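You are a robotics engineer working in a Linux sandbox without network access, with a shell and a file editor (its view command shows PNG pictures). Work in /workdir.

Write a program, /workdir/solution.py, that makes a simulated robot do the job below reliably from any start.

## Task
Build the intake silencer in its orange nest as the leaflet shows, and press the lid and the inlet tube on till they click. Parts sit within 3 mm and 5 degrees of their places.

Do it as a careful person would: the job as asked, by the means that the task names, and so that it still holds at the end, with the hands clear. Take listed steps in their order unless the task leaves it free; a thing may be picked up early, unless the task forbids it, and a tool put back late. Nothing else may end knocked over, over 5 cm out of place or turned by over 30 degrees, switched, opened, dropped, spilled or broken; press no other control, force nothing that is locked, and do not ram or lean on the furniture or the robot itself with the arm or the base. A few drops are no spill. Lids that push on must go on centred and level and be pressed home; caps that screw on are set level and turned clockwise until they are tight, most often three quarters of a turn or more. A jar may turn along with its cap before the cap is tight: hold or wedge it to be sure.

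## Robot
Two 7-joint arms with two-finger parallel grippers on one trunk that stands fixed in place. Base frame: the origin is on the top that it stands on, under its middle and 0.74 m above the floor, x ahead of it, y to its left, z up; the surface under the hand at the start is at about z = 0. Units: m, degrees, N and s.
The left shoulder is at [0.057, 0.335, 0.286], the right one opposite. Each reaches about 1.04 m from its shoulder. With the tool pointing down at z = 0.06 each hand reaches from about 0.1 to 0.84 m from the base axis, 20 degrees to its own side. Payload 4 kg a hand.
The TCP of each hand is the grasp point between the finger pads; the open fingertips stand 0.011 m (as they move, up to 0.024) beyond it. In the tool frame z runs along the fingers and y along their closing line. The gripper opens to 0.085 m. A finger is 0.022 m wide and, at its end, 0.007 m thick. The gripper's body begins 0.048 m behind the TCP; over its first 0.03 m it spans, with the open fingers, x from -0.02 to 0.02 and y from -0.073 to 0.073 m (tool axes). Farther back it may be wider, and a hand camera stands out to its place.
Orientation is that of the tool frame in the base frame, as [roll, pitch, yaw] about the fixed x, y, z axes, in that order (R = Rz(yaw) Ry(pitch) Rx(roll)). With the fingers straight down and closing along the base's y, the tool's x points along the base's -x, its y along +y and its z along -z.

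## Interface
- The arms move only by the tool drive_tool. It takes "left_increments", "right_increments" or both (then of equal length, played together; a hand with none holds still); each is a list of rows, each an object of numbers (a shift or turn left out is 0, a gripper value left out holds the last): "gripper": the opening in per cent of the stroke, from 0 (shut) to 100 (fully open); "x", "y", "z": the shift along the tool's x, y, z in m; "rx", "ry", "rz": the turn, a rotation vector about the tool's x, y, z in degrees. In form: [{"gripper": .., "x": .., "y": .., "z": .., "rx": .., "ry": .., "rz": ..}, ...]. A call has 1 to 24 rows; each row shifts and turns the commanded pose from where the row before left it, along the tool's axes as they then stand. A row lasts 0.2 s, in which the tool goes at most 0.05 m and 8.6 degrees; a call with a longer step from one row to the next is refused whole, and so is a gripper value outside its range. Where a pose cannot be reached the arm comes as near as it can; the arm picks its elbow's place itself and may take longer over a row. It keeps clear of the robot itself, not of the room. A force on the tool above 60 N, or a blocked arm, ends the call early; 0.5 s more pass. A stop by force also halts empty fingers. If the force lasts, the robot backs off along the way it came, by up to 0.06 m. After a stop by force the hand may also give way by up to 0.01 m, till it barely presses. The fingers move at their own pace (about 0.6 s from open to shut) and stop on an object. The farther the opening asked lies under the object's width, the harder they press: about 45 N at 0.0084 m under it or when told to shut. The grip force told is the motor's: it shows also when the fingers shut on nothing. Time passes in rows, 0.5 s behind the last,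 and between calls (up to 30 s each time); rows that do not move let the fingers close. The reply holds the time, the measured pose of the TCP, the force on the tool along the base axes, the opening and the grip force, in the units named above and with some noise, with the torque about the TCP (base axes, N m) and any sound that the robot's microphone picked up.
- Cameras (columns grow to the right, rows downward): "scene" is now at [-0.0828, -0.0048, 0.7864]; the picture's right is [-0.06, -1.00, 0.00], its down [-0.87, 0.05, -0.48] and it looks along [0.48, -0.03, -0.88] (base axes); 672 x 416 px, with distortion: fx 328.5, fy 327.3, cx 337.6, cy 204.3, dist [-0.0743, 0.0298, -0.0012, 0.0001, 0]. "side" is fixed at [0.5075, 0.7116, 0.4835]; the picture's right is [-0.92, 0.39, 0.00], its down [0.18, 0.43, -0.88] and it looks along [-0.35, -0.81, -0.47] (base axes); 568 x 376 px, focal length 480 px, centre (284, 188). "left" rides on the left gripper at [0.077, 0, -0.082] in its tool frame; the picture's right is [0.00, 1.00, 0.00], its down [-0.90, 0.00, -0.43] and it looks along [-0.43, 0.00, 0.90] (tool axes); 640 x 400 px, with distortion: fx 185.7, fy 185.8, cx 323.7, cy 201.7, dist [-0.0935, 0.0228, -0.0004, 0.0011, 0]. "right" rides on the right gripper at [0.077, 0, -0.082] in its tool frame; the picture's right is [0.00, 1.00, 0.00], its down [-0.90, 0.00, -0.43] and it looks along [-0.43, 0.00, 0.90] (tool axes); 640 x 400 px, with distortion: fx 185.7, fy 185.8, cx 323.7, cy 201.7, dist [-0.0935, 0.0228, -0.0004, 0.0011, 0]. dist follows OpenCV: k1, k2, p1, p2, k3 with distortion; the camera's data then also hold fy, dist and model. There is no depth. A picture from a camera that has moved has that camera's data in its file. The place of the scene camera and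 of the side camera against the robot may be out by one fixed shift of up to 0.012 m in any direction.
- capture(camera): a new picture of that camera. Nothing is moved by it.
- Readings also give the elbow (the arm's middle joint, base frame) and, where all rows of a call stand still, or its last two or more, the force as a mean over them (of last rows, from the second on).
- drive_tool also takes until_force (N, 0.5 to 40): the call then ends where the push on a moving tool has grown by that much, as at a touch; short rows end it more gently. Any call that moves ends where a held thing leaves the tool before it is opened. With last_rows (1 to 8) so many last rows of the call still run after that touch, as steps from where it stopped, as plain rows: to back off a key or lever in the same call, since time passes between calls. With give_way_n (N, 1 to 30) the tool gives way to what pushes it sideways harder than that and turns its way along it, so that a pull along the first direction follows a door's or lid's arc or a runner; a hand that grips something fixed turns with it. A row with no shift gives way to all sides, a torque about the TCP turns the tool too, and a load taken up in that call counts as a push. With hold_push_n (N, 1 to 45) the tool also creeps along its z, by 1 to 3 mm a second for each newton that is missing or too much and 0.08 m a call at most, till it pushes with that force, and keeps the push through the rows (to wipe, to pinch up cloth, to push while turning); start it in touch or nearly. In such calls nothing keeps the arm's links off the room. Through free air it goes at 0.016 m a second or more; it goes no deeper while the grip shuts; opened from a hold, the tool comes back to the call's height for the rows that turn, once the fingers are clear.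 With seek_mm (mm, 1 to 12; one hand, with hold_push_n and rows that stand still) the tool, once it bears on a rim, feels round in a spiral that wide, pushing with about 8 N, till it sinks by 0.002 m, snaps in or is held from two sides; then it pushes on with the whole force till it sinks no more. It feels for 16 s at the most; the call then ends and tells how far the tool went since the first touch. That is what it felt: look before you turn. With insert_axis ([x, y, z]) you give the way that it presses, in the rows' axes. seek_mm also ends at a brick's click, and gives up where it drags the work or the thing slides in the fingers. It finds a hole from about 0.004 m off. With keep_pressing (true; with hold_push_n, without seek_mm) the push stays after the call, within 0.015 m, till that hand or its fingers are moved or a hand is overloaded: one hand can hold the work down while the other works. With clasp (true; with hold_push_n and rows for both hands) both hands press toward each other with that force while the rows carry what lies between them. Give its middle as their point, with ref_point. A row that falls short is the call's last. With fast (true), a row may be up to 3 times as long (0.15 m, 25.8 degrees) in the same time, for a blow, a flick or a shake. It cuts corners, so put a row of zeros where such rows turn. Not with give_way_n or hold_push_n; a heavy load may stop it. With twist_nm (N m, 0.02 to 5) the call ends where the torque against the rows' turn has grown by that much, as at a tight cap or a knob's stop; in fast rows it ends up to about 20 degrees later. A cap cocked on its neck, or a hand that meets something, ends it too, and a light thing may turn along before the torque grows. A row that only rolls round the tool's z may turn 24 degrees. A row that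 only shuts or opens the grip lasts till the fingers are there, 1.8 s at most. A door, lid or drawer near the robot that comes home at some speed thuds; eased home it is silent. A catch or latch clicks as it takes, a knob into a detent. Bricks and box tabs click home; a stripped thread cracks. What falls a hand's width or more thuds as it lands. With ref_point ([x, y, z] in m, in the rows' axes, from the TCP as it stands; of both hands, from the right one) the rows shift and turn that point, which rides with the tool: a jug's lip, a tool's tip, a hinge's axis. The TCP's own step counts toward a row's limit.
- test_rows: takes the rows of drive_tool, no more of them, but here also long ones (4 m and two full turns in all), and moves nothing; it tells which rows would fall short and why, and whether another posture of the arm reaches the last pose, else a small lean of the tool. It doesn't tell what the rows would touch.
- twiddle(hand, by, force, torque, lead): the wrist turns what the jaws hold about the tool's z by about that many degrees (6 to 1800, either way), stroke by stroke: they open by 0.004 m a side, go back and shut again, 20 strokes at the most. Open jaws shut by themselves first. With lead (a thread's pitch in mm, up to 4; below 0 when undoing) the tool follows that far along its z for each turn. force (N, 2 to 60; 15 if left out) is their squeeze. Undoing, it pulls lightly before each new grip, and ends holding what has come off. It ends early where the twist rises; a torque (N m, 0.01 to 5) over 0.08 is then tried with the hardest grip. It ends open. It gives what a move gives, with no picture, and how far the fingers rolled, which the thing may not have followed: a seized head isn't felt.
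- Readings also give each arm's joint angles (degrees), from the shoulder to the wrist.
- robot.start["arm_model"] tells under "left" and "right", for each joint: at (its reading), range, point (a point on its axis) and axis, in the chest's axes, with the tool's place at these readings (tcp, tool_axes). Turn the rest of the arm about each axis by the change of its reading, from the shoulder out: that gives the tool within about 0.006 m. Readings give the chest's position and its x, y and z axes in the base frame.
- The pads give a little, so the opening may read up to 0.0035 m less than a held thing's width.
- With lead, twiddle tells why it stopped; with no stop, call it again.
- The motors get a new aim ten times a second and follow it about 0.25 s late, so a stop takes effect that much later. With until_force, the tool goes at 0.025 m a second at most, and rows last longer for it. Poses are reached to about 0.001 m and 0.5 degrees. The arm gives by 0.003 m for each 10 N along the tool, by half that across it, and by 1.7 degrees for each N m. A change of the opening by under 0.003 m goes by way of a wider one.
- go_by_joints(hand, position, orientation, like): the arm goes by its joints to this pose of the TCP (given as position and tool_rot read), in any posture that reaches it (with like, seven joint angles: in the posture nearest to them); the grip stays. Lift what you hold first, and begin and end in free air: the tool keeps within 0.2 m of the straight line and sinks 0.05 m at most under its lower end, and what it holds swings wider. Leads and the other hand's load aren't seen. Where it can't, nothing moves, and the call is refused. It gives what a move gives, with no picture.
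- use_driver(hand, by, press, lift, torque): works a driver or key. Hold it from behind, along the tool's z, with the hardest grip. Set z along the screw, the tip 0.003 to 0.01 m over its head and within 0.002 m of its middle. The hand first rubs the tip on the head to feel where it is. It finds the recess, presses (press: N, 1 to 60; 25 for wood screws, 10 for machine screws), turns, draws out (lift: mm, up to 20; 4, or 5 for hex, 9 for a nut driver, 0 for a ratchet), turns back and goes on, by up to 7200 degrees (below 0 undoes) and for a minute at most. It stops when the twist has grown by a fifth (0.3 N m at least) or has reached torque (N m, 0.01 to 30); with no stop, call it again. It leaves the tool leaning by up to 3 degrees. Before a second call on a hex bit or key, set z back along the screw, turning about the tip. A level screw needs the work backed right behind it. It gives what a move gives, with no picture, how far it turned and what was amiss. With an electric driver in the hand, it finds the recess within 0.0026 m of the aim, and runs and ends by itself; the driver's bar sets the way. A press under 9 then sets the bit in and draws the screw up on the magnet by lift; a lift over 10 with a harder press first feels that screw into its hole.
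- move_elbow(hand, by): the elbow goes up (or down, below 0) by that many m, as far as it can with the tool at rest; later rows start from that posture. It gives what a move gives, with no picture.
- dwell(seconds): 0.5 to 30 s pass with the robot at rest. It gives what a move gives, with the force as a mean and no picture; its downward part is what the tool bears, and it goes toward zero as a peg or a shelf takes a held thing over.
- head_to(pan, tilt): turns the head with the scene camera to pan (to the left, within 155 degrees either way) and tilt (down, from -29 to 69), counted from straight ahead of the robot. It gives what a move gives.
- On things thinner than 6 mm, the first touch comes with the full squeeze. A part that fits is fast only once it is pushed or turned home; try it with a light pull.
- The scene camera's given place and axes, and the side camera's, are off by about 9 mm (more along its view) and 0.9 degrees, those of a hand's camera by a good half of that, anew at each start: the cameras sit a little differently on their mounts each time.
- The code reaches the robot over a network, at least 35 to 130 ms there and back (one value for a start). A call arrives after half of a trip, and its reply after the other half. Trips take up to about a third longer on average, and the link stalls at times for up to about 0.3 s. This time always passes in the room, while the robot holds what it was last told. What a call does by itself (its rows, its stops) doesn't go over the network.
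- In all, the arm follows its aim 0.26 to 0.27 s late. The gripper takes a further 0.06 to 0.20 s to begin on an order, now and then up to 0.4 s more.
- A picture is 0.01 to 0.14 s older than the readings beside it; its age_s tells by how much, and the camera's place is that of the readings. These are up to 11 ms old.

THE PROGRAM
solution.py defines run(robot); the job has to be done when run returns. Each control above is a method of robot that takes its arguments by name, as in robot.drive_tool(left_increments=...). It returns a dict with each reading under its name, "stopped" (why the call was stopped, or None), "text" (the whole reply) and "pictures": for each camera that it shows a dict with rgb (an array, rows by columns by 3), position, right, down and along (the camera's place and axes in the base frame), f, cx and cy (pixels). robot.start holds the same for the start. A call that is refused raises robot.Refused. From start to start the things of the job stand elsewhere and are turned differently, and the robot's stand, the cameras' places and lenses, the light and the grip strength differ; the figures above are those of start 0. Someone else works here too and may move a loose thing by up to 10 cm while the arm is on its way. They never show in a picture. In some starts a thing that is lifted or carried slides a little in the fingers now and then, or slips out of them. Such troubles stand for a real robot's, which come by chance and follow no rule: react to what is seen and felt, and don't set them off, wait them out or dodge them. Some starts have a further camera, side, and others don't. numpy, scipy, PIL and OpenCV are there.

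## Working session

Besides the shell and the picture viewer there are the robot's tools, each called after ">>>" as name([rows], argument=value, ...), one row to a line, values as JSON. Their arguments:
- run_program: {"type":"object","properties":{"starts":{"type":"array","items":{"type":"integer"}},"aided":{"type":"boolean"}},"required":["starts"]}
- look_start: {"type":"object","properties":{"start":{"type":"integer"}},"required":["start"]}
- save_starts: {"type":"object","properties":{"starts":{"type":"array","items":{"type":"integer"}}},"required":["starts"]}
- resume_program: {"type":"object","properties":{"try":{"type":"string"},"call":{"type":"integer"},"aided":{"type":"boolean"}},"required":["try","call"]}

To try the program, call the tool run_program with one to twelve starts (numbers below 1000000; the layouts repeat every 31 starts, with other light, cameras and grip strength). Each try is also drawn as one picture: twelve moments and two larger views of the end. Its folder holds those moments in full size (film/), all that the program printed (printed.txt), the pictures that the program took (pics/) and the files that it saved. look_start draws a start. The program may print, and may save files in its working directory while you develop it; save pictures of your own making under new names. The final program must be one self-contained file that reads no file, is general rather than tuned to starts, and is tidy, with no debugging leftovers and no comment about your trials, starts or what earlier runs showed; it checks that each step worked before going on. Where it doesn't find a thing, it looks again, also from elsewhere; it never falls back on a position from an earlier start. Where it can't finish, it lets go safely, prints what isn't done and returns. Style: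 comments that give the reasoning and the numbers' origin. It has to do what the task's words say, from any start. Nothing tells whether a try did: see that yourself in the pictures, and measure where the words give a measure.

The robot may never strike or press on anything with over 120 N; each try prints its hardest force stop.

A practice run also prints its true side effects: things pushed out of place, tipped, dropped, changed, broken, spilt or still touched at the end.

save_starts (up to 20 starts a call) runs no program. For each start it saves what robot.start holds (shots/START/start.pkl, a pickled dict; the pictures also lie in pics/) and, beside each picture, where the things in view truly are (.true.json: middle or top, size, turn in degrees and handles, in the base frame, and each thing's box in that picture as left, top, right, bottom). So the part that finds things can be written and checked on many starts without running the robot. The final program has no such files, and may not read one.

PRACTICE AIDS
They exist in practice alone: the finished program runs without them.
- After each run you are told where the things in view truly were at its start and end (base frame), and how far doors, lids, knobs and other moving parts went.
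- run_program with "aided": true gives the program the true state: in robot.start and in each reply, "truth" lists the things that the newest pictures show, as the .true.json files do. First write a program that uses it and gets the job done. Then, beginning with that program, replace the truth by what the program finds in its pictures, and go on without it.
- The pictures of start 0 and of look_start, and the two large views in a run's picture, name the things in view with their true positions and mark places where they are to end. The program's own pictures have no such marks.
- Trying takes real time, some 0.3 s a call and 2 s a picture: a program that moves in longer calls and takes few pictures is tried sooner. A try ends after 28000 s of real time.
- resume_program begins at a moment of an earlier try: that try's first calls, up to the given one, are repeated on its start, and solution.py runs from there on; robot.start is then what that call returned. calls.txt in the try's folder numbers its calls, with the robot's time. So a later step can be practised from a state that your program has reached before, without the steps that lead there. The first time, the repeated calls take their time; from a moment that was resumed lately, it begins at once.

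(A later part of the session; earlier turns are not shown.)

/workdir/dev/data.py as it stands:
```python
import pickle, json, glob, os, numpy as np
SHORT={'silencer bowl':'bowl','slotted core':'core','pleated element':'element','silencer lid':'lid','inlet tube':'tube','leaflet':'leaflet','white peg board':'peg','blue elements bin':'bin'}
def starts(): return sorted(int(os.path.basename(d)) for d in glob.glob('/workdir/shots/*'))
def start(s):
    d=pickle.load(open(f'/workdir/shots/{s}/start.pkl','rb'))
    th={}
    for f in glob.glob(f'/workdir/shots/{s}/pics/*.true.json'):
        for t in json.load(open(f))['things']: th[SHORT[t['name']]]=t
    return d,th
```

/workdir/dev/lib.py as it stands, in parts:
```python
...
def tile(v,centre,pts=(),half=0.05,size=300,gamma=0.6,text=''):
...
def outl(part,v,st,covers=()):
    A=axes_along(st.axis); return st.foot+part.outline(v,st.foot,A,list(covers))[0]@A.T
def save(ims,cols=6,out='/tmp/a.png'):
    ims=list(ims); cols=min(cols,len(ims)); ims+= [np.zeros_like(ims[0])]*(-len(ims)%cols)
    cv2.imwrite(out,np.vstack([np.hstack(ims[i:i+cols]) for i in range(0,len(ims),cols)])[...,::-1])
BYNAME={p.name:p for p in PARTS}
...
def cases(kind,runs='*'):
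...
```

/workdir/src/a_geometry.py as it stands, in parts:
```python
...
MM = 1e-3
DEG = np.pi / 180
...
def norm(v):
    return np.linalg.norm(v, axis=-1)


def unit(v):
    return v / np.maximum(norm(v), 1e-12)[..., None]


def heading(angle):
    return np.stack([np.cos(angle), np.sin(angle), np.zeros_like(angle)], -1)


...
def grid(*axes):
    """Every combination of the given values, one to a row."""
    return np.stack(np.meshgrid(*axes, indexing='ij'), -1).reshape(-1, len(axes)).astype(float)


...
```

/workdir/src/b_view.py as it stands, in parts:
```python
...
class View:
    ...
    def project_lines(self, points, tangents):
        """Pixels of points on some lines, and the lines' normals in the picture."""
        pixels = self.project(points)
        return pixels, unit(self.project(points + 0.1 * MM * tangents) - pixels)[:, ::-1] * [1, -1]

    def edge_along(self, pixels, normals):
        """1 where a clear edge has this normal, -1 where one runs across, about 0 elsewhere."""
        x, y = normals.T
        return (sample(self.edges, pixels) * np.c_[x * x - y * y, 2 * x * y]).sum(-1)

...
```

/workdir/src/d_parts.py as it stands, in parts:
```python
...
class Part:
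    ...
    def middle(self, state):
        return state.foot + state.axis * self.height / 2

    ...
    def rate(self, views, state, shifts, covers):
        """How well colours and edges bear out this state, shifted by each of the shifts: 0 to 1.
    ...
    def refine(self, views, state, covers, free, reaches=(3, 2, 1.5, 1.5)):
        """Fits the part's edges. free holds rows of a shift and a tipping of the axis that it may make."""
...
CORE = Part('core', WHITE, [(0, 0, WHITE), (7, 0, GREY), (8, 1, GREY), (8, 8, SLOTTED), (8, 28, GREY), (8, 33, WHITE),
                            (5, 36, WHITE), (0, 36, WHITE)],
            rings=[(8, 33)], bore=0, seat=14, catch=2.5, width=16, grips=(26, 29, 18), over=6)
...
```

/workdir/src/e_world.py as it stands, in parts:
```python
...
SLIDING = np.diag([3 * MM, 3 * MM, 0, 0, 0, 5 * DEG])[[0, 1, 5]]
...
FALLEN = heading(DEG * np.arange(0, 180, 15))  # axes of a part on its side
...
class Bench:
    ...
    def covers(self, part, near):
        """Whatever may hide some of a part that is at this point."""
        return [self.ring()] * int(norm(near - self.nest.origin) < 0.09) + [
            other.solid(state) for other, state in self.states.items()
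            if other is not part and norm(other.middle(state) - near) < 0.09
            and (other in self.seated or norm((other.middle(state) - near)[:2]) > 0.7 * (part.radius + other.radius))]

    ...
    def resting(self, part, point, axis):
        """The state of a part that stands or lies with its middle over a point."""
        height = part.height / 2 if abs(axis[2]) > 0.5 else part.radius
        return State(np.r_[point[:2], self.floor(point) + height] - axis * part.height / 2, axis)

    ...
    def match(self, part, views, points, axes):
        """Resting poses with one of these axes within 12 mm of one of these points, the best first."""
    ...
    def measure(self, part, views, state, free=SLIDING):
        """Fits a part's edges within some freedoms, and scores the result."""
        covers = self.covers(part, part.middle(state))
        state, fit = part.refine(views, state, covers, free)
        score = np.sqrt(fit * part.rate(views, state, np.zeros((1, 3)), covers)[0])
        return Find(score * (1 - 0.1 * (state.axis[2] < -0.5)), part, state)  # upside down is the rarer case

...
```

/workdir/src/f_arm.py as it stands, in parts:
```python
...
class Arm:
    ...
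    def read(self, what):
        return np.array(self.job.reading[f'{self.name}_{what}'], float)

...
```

```bash
cd /workdir; cut -c1-260 runs/014_start55/printed.txt | grep -v '^ *\.$' | head -90; echo; cut -c1-330 runs/014_start33/printed.txt | head -12; cut -c1-330 runs/014_start54/printed.txt | head -12
```

```text
#7 head bowl at [328.0, 254.0, 12.0] tilt 0 err [10.0, 8.0, -0.7] t0 s0.82; lid at [38.0, -110.0, 18.0] tilt 0 err [5.0, 2.0, -0.8] t0 s0.82; element at [326.0, -42.0, 15.0] tilt 0 err [9.0, 2.0, -0.8] t0 s0.80; tube at [118.0, -66.0, 23.0] tilt 0 err [6.0, 2.
#20 identify None [220.0, -51.0, 0.0] | element at [317.0, -45.0, 15.0] tilt 0 err [-0.1, -1.0, -0.8] t0 s0.85; core at [231.0, -51.0, 28.0] tilt 0 err [-0.2, -0.5, 0.0] t0 s0.74; tube at [112.0, -70.0, 23.0] tilt 0 err [-0.4, -1.6, 0.0] t0 s0.52
#20 calibrated right [-2.3, 1.4, 6.2] [-0.02, 0.63, -0.64] nest [219.75, -50.66] 0.1 board [273.2, -246.7]
#35 identify None [221.0, -50.0, 0.0] | element at [318.0, -44.0, 15.0] tilt 0 err [0.9, -0.3, -0.8] t0 s0.84; core at [232.0, -51.0, 28.0] tilt 0 err [0.6, -0.3, 0.0] t0 s0.81; tube at [112.0, -69.0, 23.0] tilt 0 err [0.4, -0.9, 0.0] t0 s0.70
#35 calibrated left [7.0, -0.9, 11.0] [-0.42, 0.34, 0.0] nest [220.59, -50.27] 0.2 board [273.2, -246.7]
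#42 identify core [232.0, -51.0, 28.0] | element at [318.0, -44.0, 15.0] tilt 0 err [1.0, -0.2, -0.8] t0 s0.86; core at [232.0, -51.0, 28.0] tilt 0 err [0.6, -0.4, 0.0] t0 s0.84; tube at [110.0, -68.0, 23.0] tilt 0 err [-1.8, 0.5, 0.0] t0 s0.51
#43 PICK left core at [232.0, -51.0, 28.0] tilt 0 err [0.6, -0.4, 0.0] t0 yaw/lean [45.0, 0.0] RELAY 20.0
#45 hover s0.86 [-0.2, 0.1, 0.0]
   #49 t97.8 [220.8, 79.7, 95.1] excess 34.9 F [0.9, -0.3, -0.9] gap 0.0  the held thing left the tool
trouble: stopped in row 16 (left hand): the held thing left the tool
#57 identify bowl [320.0, 251.0, 12.0] | bowl at [318.0, 246.0, 12.0] tilt 0 err [0.5, -0.2, -0.7] t0 s0.88
#58 PICK left bowl at [318.0, 246.0, 12.0] tilt 0 err [0.5, -0.2, -0.7] t0 yaw/lean [75.0, 0.0] direct 20.0
#60 hover s0.86 [-0.1, 0.4, 0.0]
#65 grip bowl gap 56.0 slide 0.0 true [0.3, 0.9, 0.6] 0
   #66 t124.7 ('until_force', 4) [221.1, -49.9, 47.4] excess 5.9 F [-1.8, -0.9, 1.8] gap 56.0 touch
   #68 t127.8 ('until_force', 4) [221.8, -50.1, 47.9] excess 6.4 F [-1.2, -0.3, 0.2] gap 56.0 touch
   #70 t131.8 ('until_force', 4) [220.4, -49.5, 41.5] excess 0.0 F [-0.8, -0.7, 0.5] gap 56.0 touch
#78 confirm flat bowl at [221.0, -50.0, 22.0] tilt 0 err [0.1, -0.9, -0.8] t0 off home [0.5, 0.3, 0.0] s0.79
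#78 confirm free bowl at [221.0, -50.0, 22.0] tilt 0 err [0.1, -0.9, -1.0] t0 off home [0.5, 0.4, -0.2] s0.79
the bowl is seated
#85 identify core [221.0, 80.0, 15.0] | core at [166.0, 61.0, 8.0] tilt 90 err [0.7, -0.4, 0.0] t90 s0.62; lid at [222.0, -38.0, 32.0] tilt 0 err [189.5, 74.1, 13.3] t0 s0.42
#91 identify core [166.0, 61.0, 8.0] | core at [166.0, 61.0, 8.0] tilt 90 err [0.8, -0.4, 0.0] t90 s0.71; lid at [212.0, -40.0, 32.0] tilt 0 err [179.4, 72.3, 13.3] t0 s0.41
#92 PICK left core at [166.0, 61.0, 8.0] tilt 90 err [0.8, -0.4, 0.0] t90 yaw/lean [45.0, 45.0] RELAY 20.0
#94 hover s0.54 [-0.5, -0.0, 0.0]
   #99 t189.3 ('until_force', 3) [224.7, 114.7, 26.2] excess -5.8 F [-0.3, 0.2, 0.3] gap 15.9 touch
#108 identify core [221.0, 110.0, 8.0] | core at [222.0, 112.0, 8.0] tilt 90 err [2.4, 1.6, 0.0] t90 s0.85
#109 PICK left core at [222.0, 112.0, 8.0] tilt 90 err [2.4, 1.6, 0.0] t90 yaw/lean [46.0, 45.0] direct 20.0
#111 hover s0.49 [0.7, 0.4, 0.0]
#117 grip core gap 15.9 slide 0.0 true [0.9, -0.9, -2.4] 178
   #118 t227.8 ('until_force', 4) [219.9, -70.0, 58.3] excess 1.2 F [-0.4, 0.1, 0.9] gap 15.9 touch
#126 confirm flat core at [220.0, -50.0, 32.0] tilt 0 err [-0.1, 0.4, 2.0] t177 off home [-0.7, 0.7, 0.0] s0.76
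#126 confirm free core at [221.0, -51.0, 33.0] tilt 4 err [0.8, -0.5, 3.3] t177 off home [0.2, -0.2, 1.3] s0.81
#126 confirm flat bowl at [221.0, -51.0, 22.0] tilt 0 err [0.2, -0.5, -0.8] t0 off home [0.7, -0.3, 0.0] s0.54
the core is seated
#133 identify element [318.0, -44.0, 15.0] | element at [318.0, -44.0, 15.0] tilt 0 err [0.9, -0.4, -0.8] t0 s0.86
#134 PICK left element at [318.0, -44.0, 15.0] tilt 0 err [0.9, -0.4, -0.8] t0 yaw/lean [75.0, 0.0] direct 20.0
#136 hover s0.87 [0.1, 0.2, 0.0]
#141 grip element gap 41.4 slide 0.0 true [-0.5, 0.4, 0.9] 0
   #143 t268.7 ('until_force', 4) [220.7, -49.6, 61.9] excess 3.2 F [-0.1, -0.2, -0.6] gap 41.4 touch
   #145 t272.1 ('until_force', 4) [221.7, -48.0, 58.4] excess -0.3 F [-0.4, 0.1, -0.1] gap 41.4 touch
#153 confirm flat element at [222.0, -50.0, 29.0] tilt 0 err [1.0, 0.1, -0.8] t0 off home [1.4, 0.4, 0.0] s0.69
#153 confirm free element at [222.0, -50.0, 29.0] tilt 2 err [1.2, 0.3, -0.6] t0 off home [1.7, 0.5, 0.1] s0.72
#153 confirm flat core at [220.0, -50.0, 32.0] tilt 0 err [0.1, 0.2, 2.0] t177 off home [-0.5, 0.5, 0.0] s0.72
the element is seated
#160 identify lid [30.0, -113.0, 18.0] | lid at [34.0, -112.0, 18.0] tilt 0 err [0.5, 0.2, -0.8] t0 s0.86; tube at [112.0, -69.0, 23.0] tilt 0 err [-0.2, -0.6, 0.0] t0 s0.76
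#161 PICK left lid at [34.0, -112.0, 18.0] tilt 0 err [0.5, 0.2, -0.8] t0 yaw/lean [90.0, 0.0] direct 20.0
#163 hover s0.87 [0.2, -0.2, 0.0]
#168 grip lid gap 56.1 slide 0.0 true [0.2, 0.0, 0.8] 0
   #169 t312.0 ('until_force', 4) [219.5, -49.9, 60.6] excess 1.0 F [0.3, 0.3, 0.6] gap 56.1 touch
   #170 t321.6 ('hold_push_n', 18) ('seek_mm', 3) [220.8, -49.9, 59.8] excess 0.2 F [0.1, 0.4, 1.4] gap 56.1  it sank and bears again, or is held from two sides heard: snap
#178 confirm flat lid at [221.0, -51.0, 46.0] tilt 0 err [0.4, -0.7, -0.8] t0 off home [0.8, -0.5, 0.0] s0.72
#178 confirm free lid at [221.0, -51.0, 46.0] tilt 1 err [0.5, -0.8, -0.6] t0 off home [0.9, -0.5, 0.1] s0.72
the lid is seated
#186 identify tube [112.0, -69.0, 23.0] | tube at [112.0, -69.0, 23.0] tilt 0 err [0.2, -0.7, 0.0] t0 s0.85
#187 PICK left tube at [112.0, -69.0, 23.0] tilt 0 err [0.2, -0.7, 0.0] t0 yaw/lean [90.0, -10.0] direct 20.0
#190 hover s0.79 [-0.2, 0.0, 0.0]
#195 grip tube gap 13.6 slide 0.0 true [0.0, 0.7, -0.0] 0
   #196 t365.4 ('until_force', 4) [220.4, -52.9, 97.9] excess 0.3 F [0.0, -0.4, -0.1] gap 13.6 touch heard: snap
#204 confirm flat tube at [221.0, -50.0, 78.0] tilt 0 err [0.9, -0.6, 0.0] t0 off home [0.4, 0.6, 0.0] s0.87
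#204 confirm free tube at [221.0, -50.0, 79.0] tilt 0 err [1.0, -0.8, 0.6] t0 off home [0.4, 0.5, 0.6] s0.88
the tube is seated
the silencer is built
END calls 206 pictures 47 cpu 76 sim [379.5]
                                                                                                                                                                                                                                                                    

#7 head lid at [739.0, -12.0, 18.0] tilt 0 err [21.0, -4.0, -0.8] t0 s0.76; element at [591.0, -80.0, 15.0] tilt 0 err [14.0, -8.0, -0.8] t0 s0.73; tube at [345.0, 88.0, 23.0] tilt 0 err [11.0, -4.0, 0.0] t0 s0.72; bowl at [855.0, 106.0, 12.0] tilt 0 err [23.0, -1.0, -0.7] t0 s0.64; core at [679.0, 0.0, 18.0] tilt 0 err [18.0, -
#20 identify None [550.0, 30.0, 0.0] | element at [576.0, -72.0, 15.0] tilt 0 err [-1.0, 0.3, -0.8] t0 s0.87; core at [661.0, 3.0, 18.0] tilt 0 err [-0.4, -0.4, 0.0] t0 s0.85
#20 calibrated right [3.2, 3.0, 9.3] [-0.8, 0.36, -0.28] nest [550.13, 30.46] 269.4 board [356.7, -21.5]
#35 identify None [550.0, 29.0, 0.0] | element at [577.0, -72.0, 15.0] tilt 0 err [0.2, -0.5, -0.8] t0 s0.84; core at [661.0, 3.0, 18.0] tilt 0 err [-0.3, -0.3, 0.0] t0 s0.83
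#35 calibrated left [-2.9, -2.4, 10.9] [-0.72, 0.34, -0.44] nest [549.62, 29.38] 270.3 board [356.7, -21.5]
#38 head lid at [722.0, -7.0, 18.0] tilt 0 err [3.6, 1.4, -0.8] t0 s0.77; tube at [330.0, 93.0, 23.0] tilt 0 err [-4.4, 1.4, 0.0] t0 s0.73; element at [574.0, -73.0, 15.0] tilt 0 err [-3.4, -0.6, -0.8] t0 s0.72; bowl at [838.0, 111.0, 12.0] tilt 0 err [5.6, 4.4, -0.7] t0 s0.65; core at [662.0, 7.0, 18.0] tilt 0 err [0.6, 4.4, 0.
Traceback (most recent call last):
  File "solution.py", line 1688, in run
    try: _run(rec)
         ~~~~^^^^^
  File "solution.py", line 1605, in run
    stage()
#6 head lid at [160.0, 222.0, 18.0] tilt 0 err [-2.0, -5.0, -0.8] t0 s0.82; tube at [422.0, 42.0, 23.0] tilt 0 err [-2.0, -9.0, 0.0] t0 s0.80; bowl at [326.0, 210.0, 12.0] tilt 0 err [-2.0, -8.0, -0.7] t0 s0.79; element at [178.0, 6.0, 15.0] tilt 0 err [-7.0, -5.0, -0.8] t0 s0.74; core at [24.0, 312.0, 18.0] tilt 0 err [-373.0, 
#19 identify None [321.0, 50.0, 0.0] | tube at [425.0, 51.0, 23.0] tilt 0 err [0.8, -0.2, 0.0] t0 s0.80; element at [187.0, 11.0, 15.0] tilt 0 err [1.6, -0.5, -0.8] t0 s0.79
#19 calibrated right [1.7, -0.4, 3.2] [0.28, 0.62, -0.59] nest [320.85, 50.07] 0.1 board [342.6, -119.4]
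#34 identify None [320.0, 50.0, 0.0] | tube at [423.0, 51.0, 23.0] tilt 0 err [-0.6, -0.3, 0.0] t0 s0.82; element at [185.0, 11.0, 15.0] tilt 0 err [0.4, -0.0, -0.8] t0 s0.78
#34 calibrated left [-5.4, 2.9, -6.6] [-0.33, 0.56, 0.04] nest [319.95, 50.4] -0.0 board [342.6, -119.4]
#37 head lid at [162.0, 230.0, 18.0] tilt 0 err [-0.1, 3.4, -0.8] t0 s0.82; tube at [424.0, 50.0, 23.0] tilt 0 err [-0.1, -0.6, 0.0] t0 s0.80; bowl at [330.0, 220.0, 12.0] tilt 0 err [1.9, 2.4, -0.7] t0 s0.79; element at [182.0, 12.0, 15.0] tilt 0 err [-3.1, 1.4, -0.8] t0 s0.79; core at [-0.0, 48.0, 18.0] tilt 0 err [-397.1, 149
Traceback (most recent call last):
  File "solution.py", line 1688, in run
    try: _run(rec)
         ~~~~^^^^^
  File "solution.py", line 1605, in run
    stage()
```

```bash
cd /workdir; for d in runs/014_*; do echo "== $d"; grep -E "trouble|stopped|RELAY|fall|test:" $d/printed.txt | cut -c1-200; done
```

```text
== runs/014_start32
== runs/014_start33
== runs/014_start36
#45 PICK right bowl at [218.0, 357.0, 12.0] tilt 0 err [-1.3, 0.8, -0.7] t0 yaw/lean [-105.0, 10.0] RELAY 20.0
== runs/014_start42
== runs/014_start45
== runs/014_start47
== runs/014_start54
== runs/014_start55
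#43 PICK left core at [232.0, -51.0, 28.0] tilt 0 err [0.6, -0.4, 0.0] t0 yaw/lean [45.0, 0.0] RELAY 20.0
trouble: stopped in row 16 (left hand): the held thing left the tool
#92 PICK left core at [166.0, 61.0, 8.0] tilt 90 err [0.8, -0.4, 0.0] t90 yaw/lean [45.0, 45.0] RELAY 20.0
== runs/014_start56
#42 PICK left core at [409.0, 31.0, 28.0] tilt 0 err [0.5, 0.1, 0.0] t0 yaw/lean [75.0, 0.0] RELAY 20.0
trouble: the bowl is no longer where it was
== runs/014_start57
trouble: the lid is no longer where it was
== runs/014_start59
== runs/014_start61
```

```bash
cd /workdir; cat dev/lib.py; cat dev/t_close.py; cat dev/ed.py; cat /tmp/q.py
```

```text
import sys,time,glob,pickle,os; sys.path.insert(0,'/workdir/dev')
from data import *
for _f in sorted(glob.glob('/workdir/src/[a-y]_*.py')): exec(compile(open(_f).read(),_f,'exec'))
def getpic(f): return list(pickle.load(open(f,'rb'))['pictures'].values())[0]
def mk(f,mount=None,rows=240):
    p=getpic(f); v=View(p); v.rgb=p['rgb']; v.usable[rows:]=0
    return v if mount is None else v.remounted(mount)
def tile(v,centre,pts=(),half=0.05,size=300,gamma=0.6,text=''):
    c=v.project(centre); h=max(8,v.focal[0]*half/max((centre-v.position)@v.axes[:,2],.02)); k=size/(2*h)
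    M=np.array([[k,0,size/2-k*c[0]],[0,k,size/2-k*c[1]]])
    rgb=v.rgb/max(np.percentile(v.rgb,99),1); rgb=(255*np.clip(rgb,0,1)**gamma).astype(np.uint8)
    im=cv2.warpAffine(rgb,M,(size,size),flags=cv2.INTER_CUBIC)
    for P,col in pts:
        for u in v.project(P)@M[:,:2].T+M[:,2]:
            if abs(u).max()<2000: cv2.circle(im,(int(u[0]*16),int(u[1]*16)),12,col,-1,cv2.LINE_AA,4)
    cv2.putText(im,text,(3,14),0,.45,(255,255,0),1,cv2.LINE_AA)
    return im
def outl(part,v,st,covers=()):
    A=axes_along(st.axis); return st.foot+part.outline(v,st.foot,A,list(covers))[0]@A.T
def save(ims,cols=6,out='/tmp/a.png'):
    ims=list(ims); cols=min(cols,len(ims)); ims+= [np.zeros_like(ims[0])]*(-len(ims)%cols)
    cv2.imwrite(out,np.vstack([np.hstack(ims[i:i+cols]) for i in range(0,len(ims),cols)])[...,::-1])
BYNAME={p.name:p for p in PARTS}
_vc={}
def cases(kind,runs='*'):
    for f in sorted(glob.glob(f'/workdir/dev/cases/{runs}.pkl')+glob.glob(f'/workdir/runs/{runs}/cases.pkl')):
        cs,pics=pickle.load(open(f,'rb'))
        for c in cs:
            c.setdefault('run',f.split('/')[-2])
            if c['kind']!=kind: continue
            vs=[]
            for d in c['views']:
                p=pics[d['index']]; v=View(p); v.rgb=p['rgb']; v.position=d['position']; v.axes=d['axes']
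                v.usable=np.unpackbits(d['usable']).reshape(v.usable.shape).astype(np.float32); vs.append(v)
            b=Bench(Spot(*c['nest']),Spot(*c['leaflet']),c['mat']); b.board=c['board'] and Spot(*c['board'])
            b.seated=[BYNAME[n] for n in c['seated']]; b.states={BYNAME[n]:State(*s) for n,s in c['states'].items()}
            c['tag']=f"{c['run'].replace('_start',':')}#{c['n']}"
            yield c,b,vs
def matimg(v):
    pal=np.array([[0,110,0],[255,120,0],[255,230,0],[0,80,255],[255,255,255],[150,0,150]],np.float32)
    w=copy.copy(v); w.rgb=np.clip(np.tensordot(v.materials,pal,(0,0)),0,255)*(0.3+0.7*v.usable[...,None]); return w
def seen(v,p,m=15):
    u=v.project(np.array(p)); return sample(cv2.erode(v.usable,np.ones((m,m)),borderValue=0),u[None])[0]>.99
exec(open('/workdir/dev/lib.py').read())
done={}; T=0;N=0
half=int(sys.argv[1]); runs=sys.argv[2] if len(sys.argv)>2 else '*'
for i,(c,b,vs) in enumerate(cases('close',runs)):
    loose=[p for p in PARTS if p.name in c['truth'] and p not in b.seated]
    wanted=None if len(vs)>2 else BYNAME[c['wanted']] if c.get('wanted') else min(loose,key=lambda p:norm((c['truth'][p.name]['centre']-c['centre'])[:2]))
    key=(c['run'],wanted and tuple(c['truth'][wanted.name]['centre']),tuple(np.round(c['centre'][:2]/.02)))
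    done[key]=done.get(key,0)+1
    if done[key]>2 or i%2!=half: continue
    t0=time.process_time(); r=b.identify(vs,c['centre'],.13,wanted); T+=time.process_time()-t0; N+=1
    out=[]
    for p in PARTS:
        t=c['truth'].get(p.name); f=r.get(p)
        if p in b.seated: continue
        near=t and norm((t['centre']-c['centre'])[:2]); w='*'*(p is wanted)
        if f and t and norm(p.middle(f.state)-t['centre'])<.004 and abs(angle_between(f.state.axis,UP)/DEG-t['tilt'])<8: out.append(f'{w}{p.name} {f.score:.2f} e{norm(p.middle(f.state)-t["centre"])/MM:.1f}'+(f' t{t["tilt"]}'*(t['tilt']>3)))
        else:
            if f and f.score>.4: out.append(f'FALSE {w}{p.name} {f.score:.2f} {np.round(p.middle(f.state)/MM)} t{angle_between(f.state.axis,UP)/DEG:.0f}')
            if t and near<.12: out.append(f'MISS {w}{p.name} d{near/MM:.0f} {t["centre"]} t{t["tilt"]}')
    print(c['tag'],f'{time.process_time()-t0:.0f}s','; '.join(out),flush=True)
print(T/N)
def sub(f,a,b):
    f='/workdir/src/'+f; s=open(f).read(); assert s.count(a)==1,(f,a,s.count(a)); open(f,'w').write(s.replace(a,b))
def span(f,a,b,new):
    f='/workdir/src/'+f; s=open(f).read(); assert s.count(a)==1,(f,a,s.count(a)); i=s.index(a); j=s.index(b,i) if b else len(s); open(f,'w').write(s[:i]+new+s[j:])
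import pickle,sys,numpy as np
log=pickle.load(open(f'/workdir/runs/{sys.argv[1]}/log.pkl','rb'))
for i in range(int(sys.argv[2]),int(sys.argv[3])+1):
    n,a,r=log[i]; h='left' if any('left' in k for k in a) or a.get('camera')=='left' else 'right'
    rows=a.get(h+'_increments',[])
    print(i,n,{k:v for k,v in a.items() if 'incr' not in k},len(rows),r.get('time'),r.get(h+'_position'),r.get(h+'_force'),r.get(h+'_finger_gap'),r.get('stopped'))
    if len(sys.argv)>4:
        for t in r.get('truth') or []:
            if any(k in t['name'] for k in sys.argv[4:]): print('      ',t['name'],t['centre'],t['yaw'],t['tilt'])
```

```bash
cd /workdir; cat > /tmp/v1.py <<'E'
exec(open('/workdir/dev/lib.py').read())
ims=[]
for kind in ('close','hover','grip','confirm'):
  for c,b,vs in cases(kind,'014_start55'):
    if 84<=c['n']<=126:
        t=c['truth']['core']; print(kind,c['n'],t)
        for v in vs: ims.append((c['n'],tile(v,np.array(t['centre']),half=0.028,size=330,text=f"{kind} {c['n']}",gamma=1.0)))
save([i for _,i in sorted(ims,key=lambda x:x[0])],4)
E
OMP_NUM_THREADS=1 python3 /tmp/v1.py
```

```text
close 85 {'name': 'slotted core', 'centre': [0.165, 0.061, 0.008], 'size': [0.016, 0.016, 0.036], 'yaw': 134.0, 'tilt': 90, 'foot_top_z': [-0.002, 0.018]}
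close 91 {'name': 'slotted core', 'centre': [0.165, 0.061, 0.008], 'size': [0.016, 0.016, 0.036], 'yaw': 134.0, 'tilt': 90, 'foot_top_z': [-0.002, 0.018]}
close 108 {'name': 'slotted core', 'centre': [0.22, 0.11, 0.008], 'size': [0.016, 0.016, 0.036], 'yaw': 136.0, 'tilt': 90, 'foot_top_z': [-0.003, 0.019]}
hover 94 {'name': 'slotted core', 'centre': [0.165, 0.061, 0.008], 'size': [0.016, 0.016, 0.036], 'yaw': 134.0, 'tilt': 90, 'foot_top_z': [-0.002, 0.018]}
hover 111 {'name': 'slotted core', 'centre': [0.22, 0.11, 0.008], 'size': [0.016, 0.016, 0.036], 'yaw': 136.0, 'tilt': 90, 'foot_top_z': [-0.003, 0.019]}
grip 117 {'name': 'slotted core', 'centre': [0.222, -0.051, 0.065], 'size': [0.016, 0.016, 0.036], 'yaw': 170.0, 'tilt': 178, 'foot_top_z': [0.046, 0.083]}
confirm 126 {'name': 'slotted core', 'centre': [0.22, -0.05, 0.03], 'size': [0.016, 0.016, 0.036], 'yaw': 171.0, 'tilt': 177, 'foot_top_z': [0.012, 0.049]}
```

View /tmp/a.png

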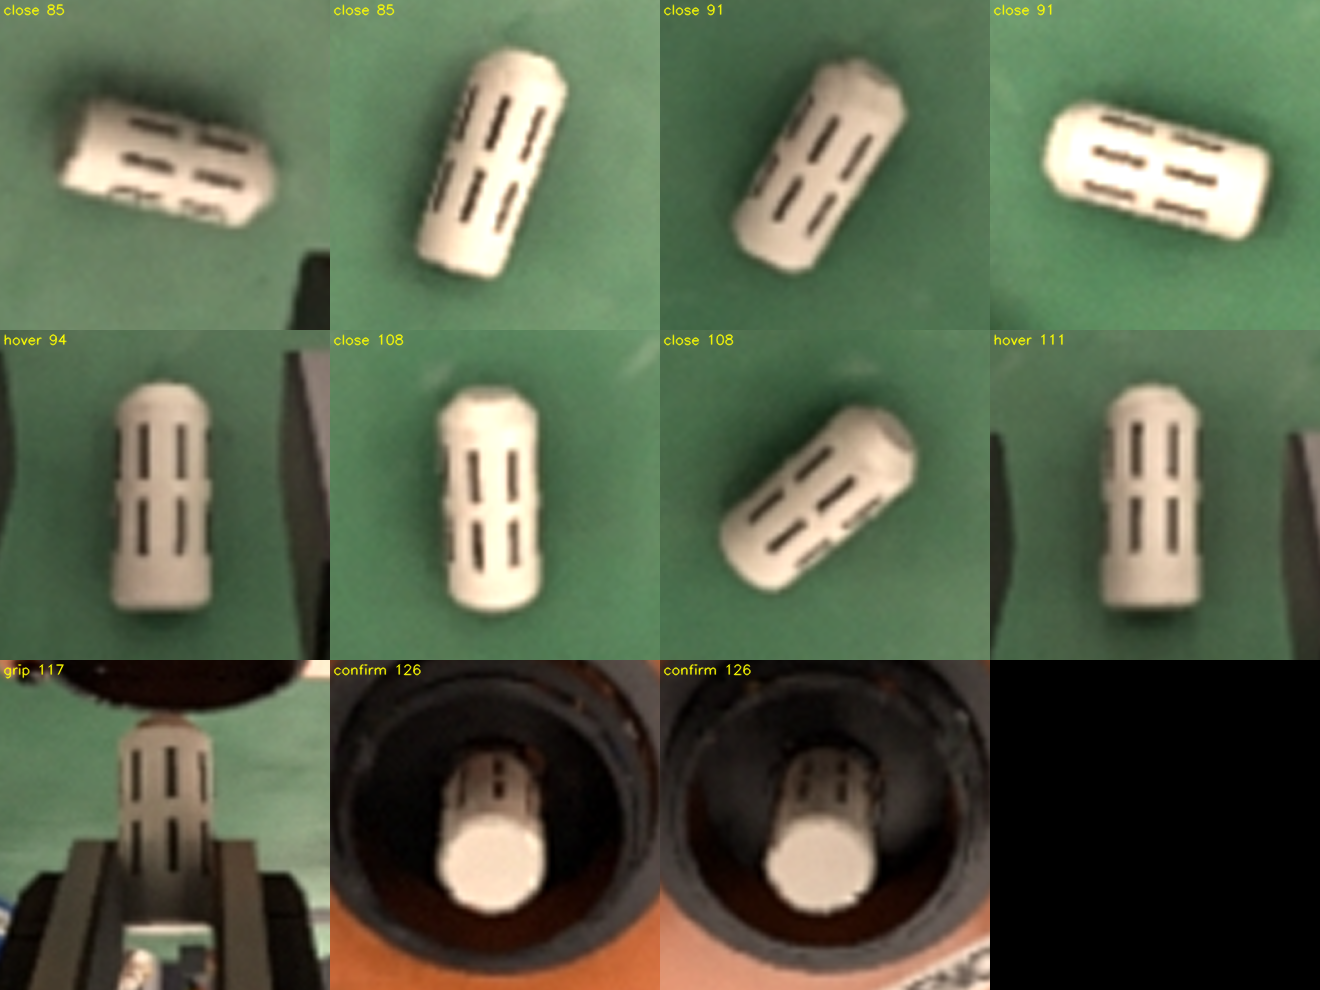

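```bash
cd /workdir; cat > /tmp/v2.py <<'E'
exec(open('/workdir/dev/lib.py').read())
ims=[]
for kind in ('close','hover'):
  for c,b,vs in cases(kind,'014_start55'):
    if 84<=c['n']<=126:
        t=c['truth']['core']
        for a in (45,225):
            st=b.resting(CORE,np.array(t['centre']),heading(np.array(a*DEG)))
            f=b.measure(CORE,vs,st); cov=b.covers(CORE,CORE.middle(st))
            s2,fit=CORE.refine(vs,st,cov,SLIDING)
            print(kind,c['n'],a,round(f.score,2),'fit',round(fit,2),'rate',CORE.rate(vs,s2,np.zeros((1,3)),cov).round(2),np.round(CORE.middle(f.state)/MM,1),f.state.axis.round(2))
            for v in vs: ims.append(((c['n'],a),tile(v,np.array(t['centre']),[(outl(CORE,v,f.state),(255,0,0))],half=0.028,size=330,text=f"{kind} {c['n']} {a} {f.score:.2f}",gamma=1.0)))
save([i for _,i in sorted(ims,key=lambda x:x[0])],4)
E
OMP_NUM_THREADS=1 python3 /tmp/v2.py
```

```text
close 85 45 0.52 fit 0.47 rate [0.58] [165.9  60.7   8. ] [0.71 0.7  0.  ]
close 85 225 0.62 fit 0.63 rate [0.61] [165.7  60.6   8. ] [-0.72 -0.7   0.  ]
close 91 45 0.67 fit 0.65 rate [0.7] [167.2  62.    8. ] [0.71 0.7  0.  ]
close 91 225 0.71 fit 0.72 rate [0.71] [165.8  60.6   8. ] [-0.71 -0.7   0.  ]
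close 108 45 0.85 fit 0.84 rate [0.87] [222.4 111.5   8. ] [0.69 0.72 0.  ]
close 108 225 0.81 fit 0.82 rate [0.8] [221.1 110.2   8. ] [-0.69 -0.72  0.  ]
hover 94 45 0.42 fit 0.32 rate [0.54] [165.5  60.8   8. ] [0.71 0.7  0.  ]
hover 94 225 0.54 fit 0.48 rate [0.6] [165.3  60.5   8. ] [-0.71 -0.7   0.  ]
hover 111 45 0.52 fit 0.48 rate [0.57] [221.  109.6   8. ] [0.68 0.74 0.  ]
hover 111 225 0.66 fit 0.63 rate [0.68] [220.7 109.5   8. ] [-0.68 -0.73  0.  ]
```

View /tmp/a.png

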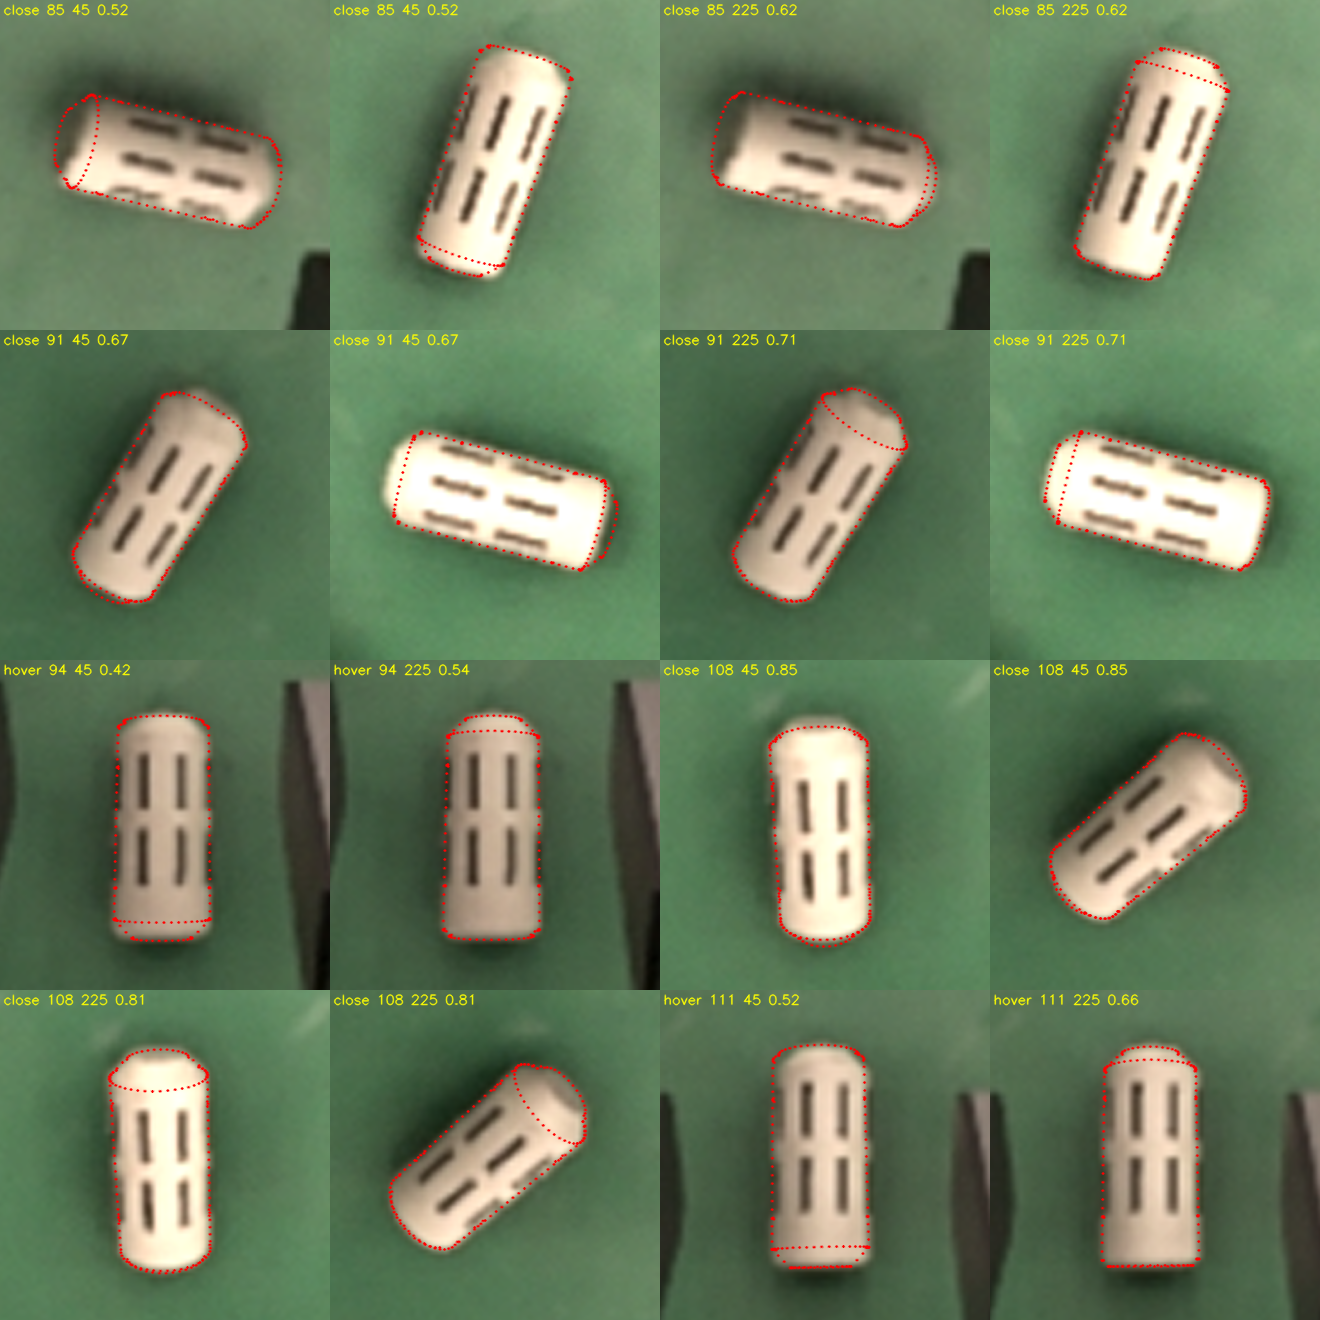

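```bash
cd /workdir; cat > /tmp/v3.py <<'E'
exec(open('/workdir/dev/lib.py').read())
ims=[];n=0
for kind in ('hover','grip'):
  for c,b,vs in cases(kind,'01[234]_*'):
    if c['part']=='element' and len(ims)<(6 if kind=='hover' else 12):
        t=c['truth']['element']; print(t)
        for v in vs: ims.append(tile(v,np.array(t['centre']),half=0.034,size=330,text=c['tag'],gamma=0.7))
save(ims,4)
# lying parts known
for c,b,vs in cases('close'):
    l=[(k,t['tilt']) for k,t in c['truth'].items() if t['tilt']>5 and k in BYNAME and norm((t['centre']-c['centre'])[:2])<0.06]
    if l: print(c['tag'],l)
E
OMP_NUM_THREADS=1 python3 /tmp/v3.py | cut -c1-200; ls runs/014_start55/ runs/014_start55/film
```

```text
{'name': 'pleated element', 'centre': [0.306, 0.197, 0.016], 'size': [0.042, 0.042, 0.031], 'yaw': 39.0, 'tilt': 0, 'foot_top_z': [0.0, 0.031]}
{'name': 'pleated element', 'centre': [0.336, 0.299, 0.016], 'size': [0.042, 0.042, 0.031], 'yaw': -38.0, 'tilt': 0, 'foot_top_z': [0.0, 0.031]}
{'name': 'pleated element', 'centre': [0.361, 0.178, 0.016], 'size': [0.042, 0.042, 0.031], 'yaw': -75.0, 'tilt': 0, 'foot_top_z': [0.0, 0.031]}
{'name': 'pleated element', 'centre': [0.367, 0.195, 0.016], 'size': [0.042, 0.042, 0.031], 'yaw': 130.0, 'tilt': 0, 'foot_top_z': [0.0, 0.031]}
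{'name': 'pleated element', 'centre': [0.242, -0.116, 0.016], 'size': [0.042, 0.042, 0.031], 'yaw': -70.0, 'tilt': 0, 'foot_top_z': [0.0, 0.031]}
{'name': 'pleated element', 'centre': [0.35, -0.12, 0.016], 'size': [0.042, 0.042, 0.031], 'yaw': 147.0, 'tilt': 0, 'foot_top_z': [0.0, 0.031]}
{'name': 'pleated element', 'centre': [0.269, 0.049, 0.081], 'size': [0.042, 0.042, 0.031], 'yaw': 24.0, 'tilt': 0, 'foot_top_z': [0.065, 0.096]}
{'name': 'pleated element', 'centre': [0.219, 0.1, 0.082], 'size': [0.042, 0.042, 0.031], 'yaw': -38.0, 'tilt': 0, 'foot_top_z': [0.066, 0.097]}
{'name': 'pleated element', 'centre': [0.271, 0.049, 0.083], 'size': [0.042, 0.042, 0.031], 'yaw': -75.0, 'tilt': 0, 'foot_top_z': [0.067, 0.098]}
{'name': 'pleated element', 'centre': [0.319, 0.049, 0.082], 'size': [0.042, 0.042, 0.031], 'yaw': 130.0, 'tilt': 0, 'foot_top_z': [0.066, 0.097]}
{'name': 'pleated element', 'centre': [0.401, 0.019, 0.082], 'size': [0.042, 0.042, 0.031], 'yaw': -55.0, 'tilt': 0, 'foot_top_z': [0.066, 0.098]}
{'name': 'pleated element', 'centre': [0.401, 0.021, 0.081], 'size': [0.042, 0.042, 0.031], 'yaw': 147.0, 'tilt': 1, 'foot_top_z': [0.065, 0.097]}
011:23#120 [('core', 90)]
011:23#143 [('core', 90)]
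011:24#143 [('core', 90)]
011:24#149 [('core', 90)]
011:24#178 [('core', 90)]
011:26#119 [('core', 90)]
011:26#149 [('core', 90)]
012:4#92 [('core', 9)]
014:55#85 [('core', 90)]
014:55#91 [('core', 90)]
014:55#108 [('core', 90)]
runs/014_start55/:
calls.txt
cases.pkl
film
film.png
log.pkl
pics
printed.txt
solution.py

runs/014_start55/film:
00_0s.png
01_15s.png
02_37s.png
03_68s.png
04_89s.png
05_111s.png
06_135s.png
07_174s.png
08_211s.png
09_267s.png
10_322s.png
11_380s.png
```

View /tmp/a.png

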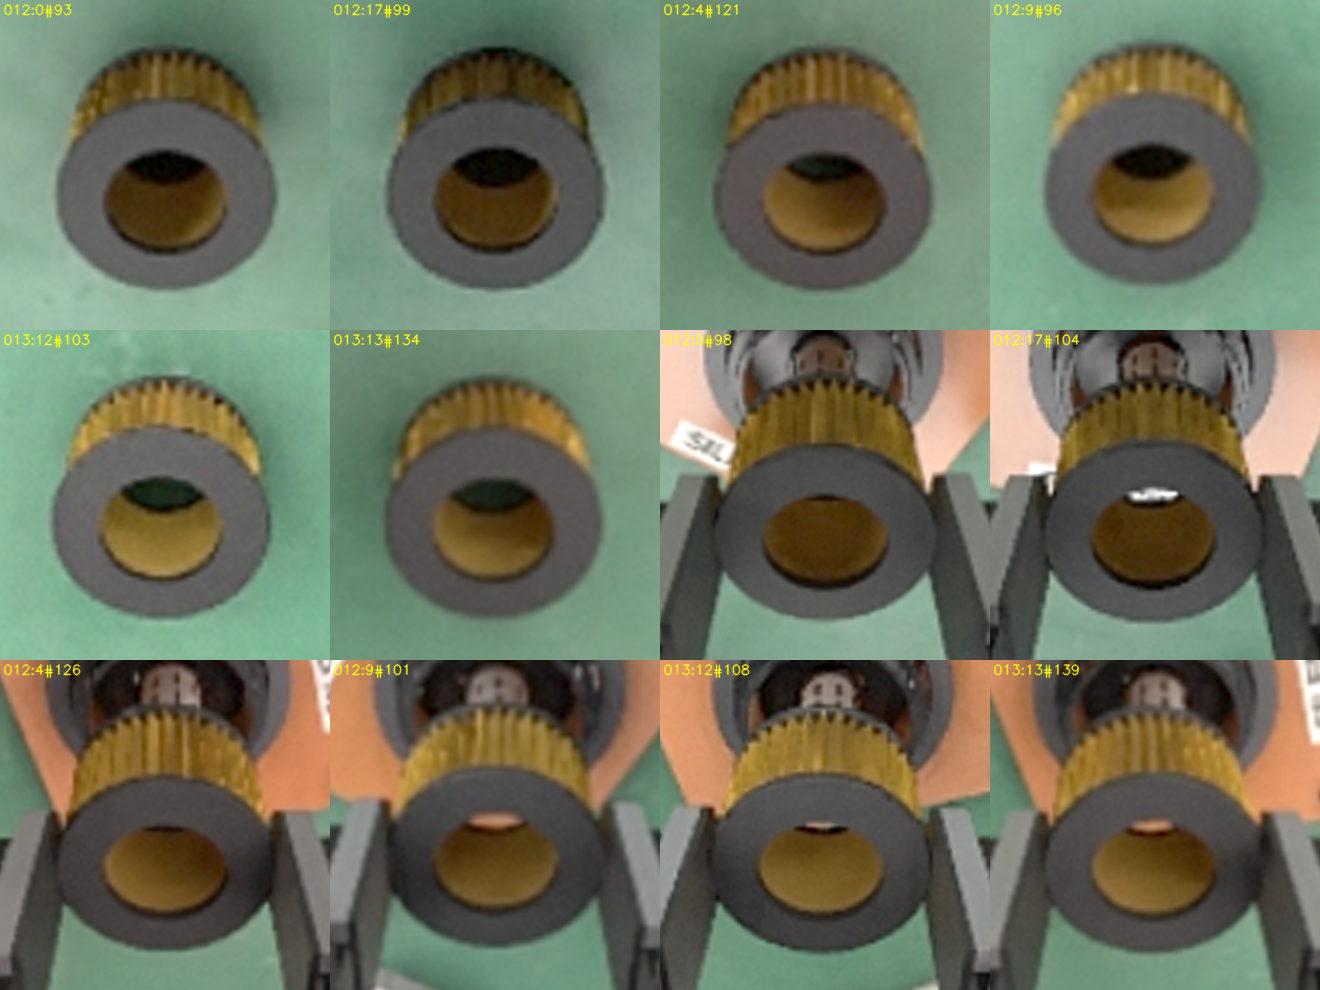

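```bash
cd /workdir; cat > /tmp/v4.py <<'E'
exec(open('/workdir/dev/lib.py').read())
def vote(view,state,L=2.2,detail=False):
    middle=CORE.middle(state); across=unit(np.cross(state.axis,view.position-middle))
    shifts=grid(*[np.arange(-2.5,2.6,0.5)]*2)[:,None]; r=[]
    for end,side in itertools.product((1,-1),(1,-1)):
        slope=unit(end*state.axis-side*across)
        pts=middle+16.5*MM*end*state.axis+6.5*MM*side*across+np.linspace(-L,L,7)[:,None]*MM*slope
        px,nm=view.project_lines(pts,slope)
        r.append(view.edge_along(px+shifts,nm).mean(1).max())
    return np.array(r)
ims=[]
for kind in ('close','hover'):
  for c,b,vs in cases(kind):
    t=c['truth'].get('core')
    if not t or t['tilt']<60: continue
    if kind=='close' and norm((t['centre']-c['centre'])[:2])>0.07: continue
    if kind=='hover' and c['part']!='core': continue
    fs=b.match(CORE,vs,[np.array(t['centre'])],FALLEN)
    st=b.measure(CORE,vs,fs[0].state).state
    for v in vs:
        off=np.arcsin(unit(v.position-CORE.middle(st))@st.axis)/DEG
        r=vote(v,st); s=r[:2].sum()-r[2:].sum()
        print(c['tag'],kind,f'off {off:.0f} d {norm(v.position-CORE.middle(st)):.3f}',r.round(2),f'{s:.2f}')
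        top=st.foot+st.axis*(0.04 if s>0 else -0.004)
        if abs(off)<22: ims.append(tile(v,np.array(t['centre']),[(top[None]+np.random.randn(30,3)*3e-4,(255,0,0))],half=0.028,size=260,text=f"{c['tag']} {off:.0f} {abs(s):.2f}",gamma=1.0))
save(ims,5)
E
OMP_NUM_THREADS=1 python3 /tmp/v4.py
```

```text
011:23#120 close off -1 d 0.149 [0.89 0.97 0.61 0.59] 0.67
011:23#120 close off -12 d 0.191 [0.93 0.93 0.8  0.61] 0.45
011:23#143 close off 21 d 0.187 [0.87 0.94 0.77 0.68] 0.36
011:23#143 close off 6 d 0.150 [0.9  0.93 0.7  0.64] 0.49
011:24#143 close off 16 d 0.172 [0.93 0.91 0.76 0.77] 0.30
011:24#143 close off 23 d 0.198 [0.97 0.88 0.45 0.75] 0.65
011:24#149 close off 16 d 0.189 [0.95 0.82 0.75 0.81] 0.21
011:24#149 close off -7 d 0.148 [0.97 0.96 0.4  0.5 ] 1.02
011:24#178 close off -18 d 0.187 [0.85 0.94 0.36 0.61] 0.82
011:24#178 close off -7 d 0.149 [0.93 0.97 0.5  0.42] 0.97
011:26#113 close off -21 d 0.164 [0.   0.18 0.   0.29] -0.11
011:26#113 close off 15 d 0.168 [0.   0.   0.7  0.63] -1.34
011:26#119 close off -7 d 0.158 [0.61 0.66 0.93 0.92] -0.58
011:26#119 close off 15 d 0.197 [0.51 0.62 0.9  0.9 ] -0.68
011:26#149 close off -8 d 0.188 [0.5  0.62 0.92 0.85] -0.65
011:26#149 close off 17 d 0.192 [0.64 0.65 0.85 0.84] -0.39
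014:55#85 close off 19 d 0.182 [0.75 0.43 0.67 0.86] -0.35
014:55#85 close off -3 d 0.153 [0.64 0.6  0.82 0.85] -0.43
014:55#91 close off -21 d 0.155 [0.87 0.86 0.91 0.9 ] -0.08
014:55#91 close off -4 d 0.155 [0.7  0.7  0.9  0.85] -0.34
014:55#108 close off -23 d 0.155 [0.85 0.87 0.88 0.87] -0.03
014:55#108 close off -29 d 0.155 [0.88 0.88 0.91 0.92] -0.06
011:23#123 hover off 31 d 0.151 [0.88 0.77 0.71 0.8 ] 0.14
011:23#147 hover off 11 d 0.157 [0.85 0.88 0.62 0.71] 0.40
011:24#152 hover off -31 d 0.151 [0.94 0.89 0.77 0.72] 0.34
011:24#181 hover off 10 d 0.158 [0.94 0.91 0.77 0.79] 0.30
011:26#122 hover off 33 d 0.164 [0.78 0.8  0.49 0.44] 0.66
011:26#152 hover off -10 d 0.164 [0.82 0.74 0.83 0.85] -0.13
014:55#94 hover off 2 d 0.156 [0.58 0.54 0.9  0.89] -0.68
014:55#111 hover off 7 d 0.157 [0.44 0.46 0.87 0.95] -0.93
```

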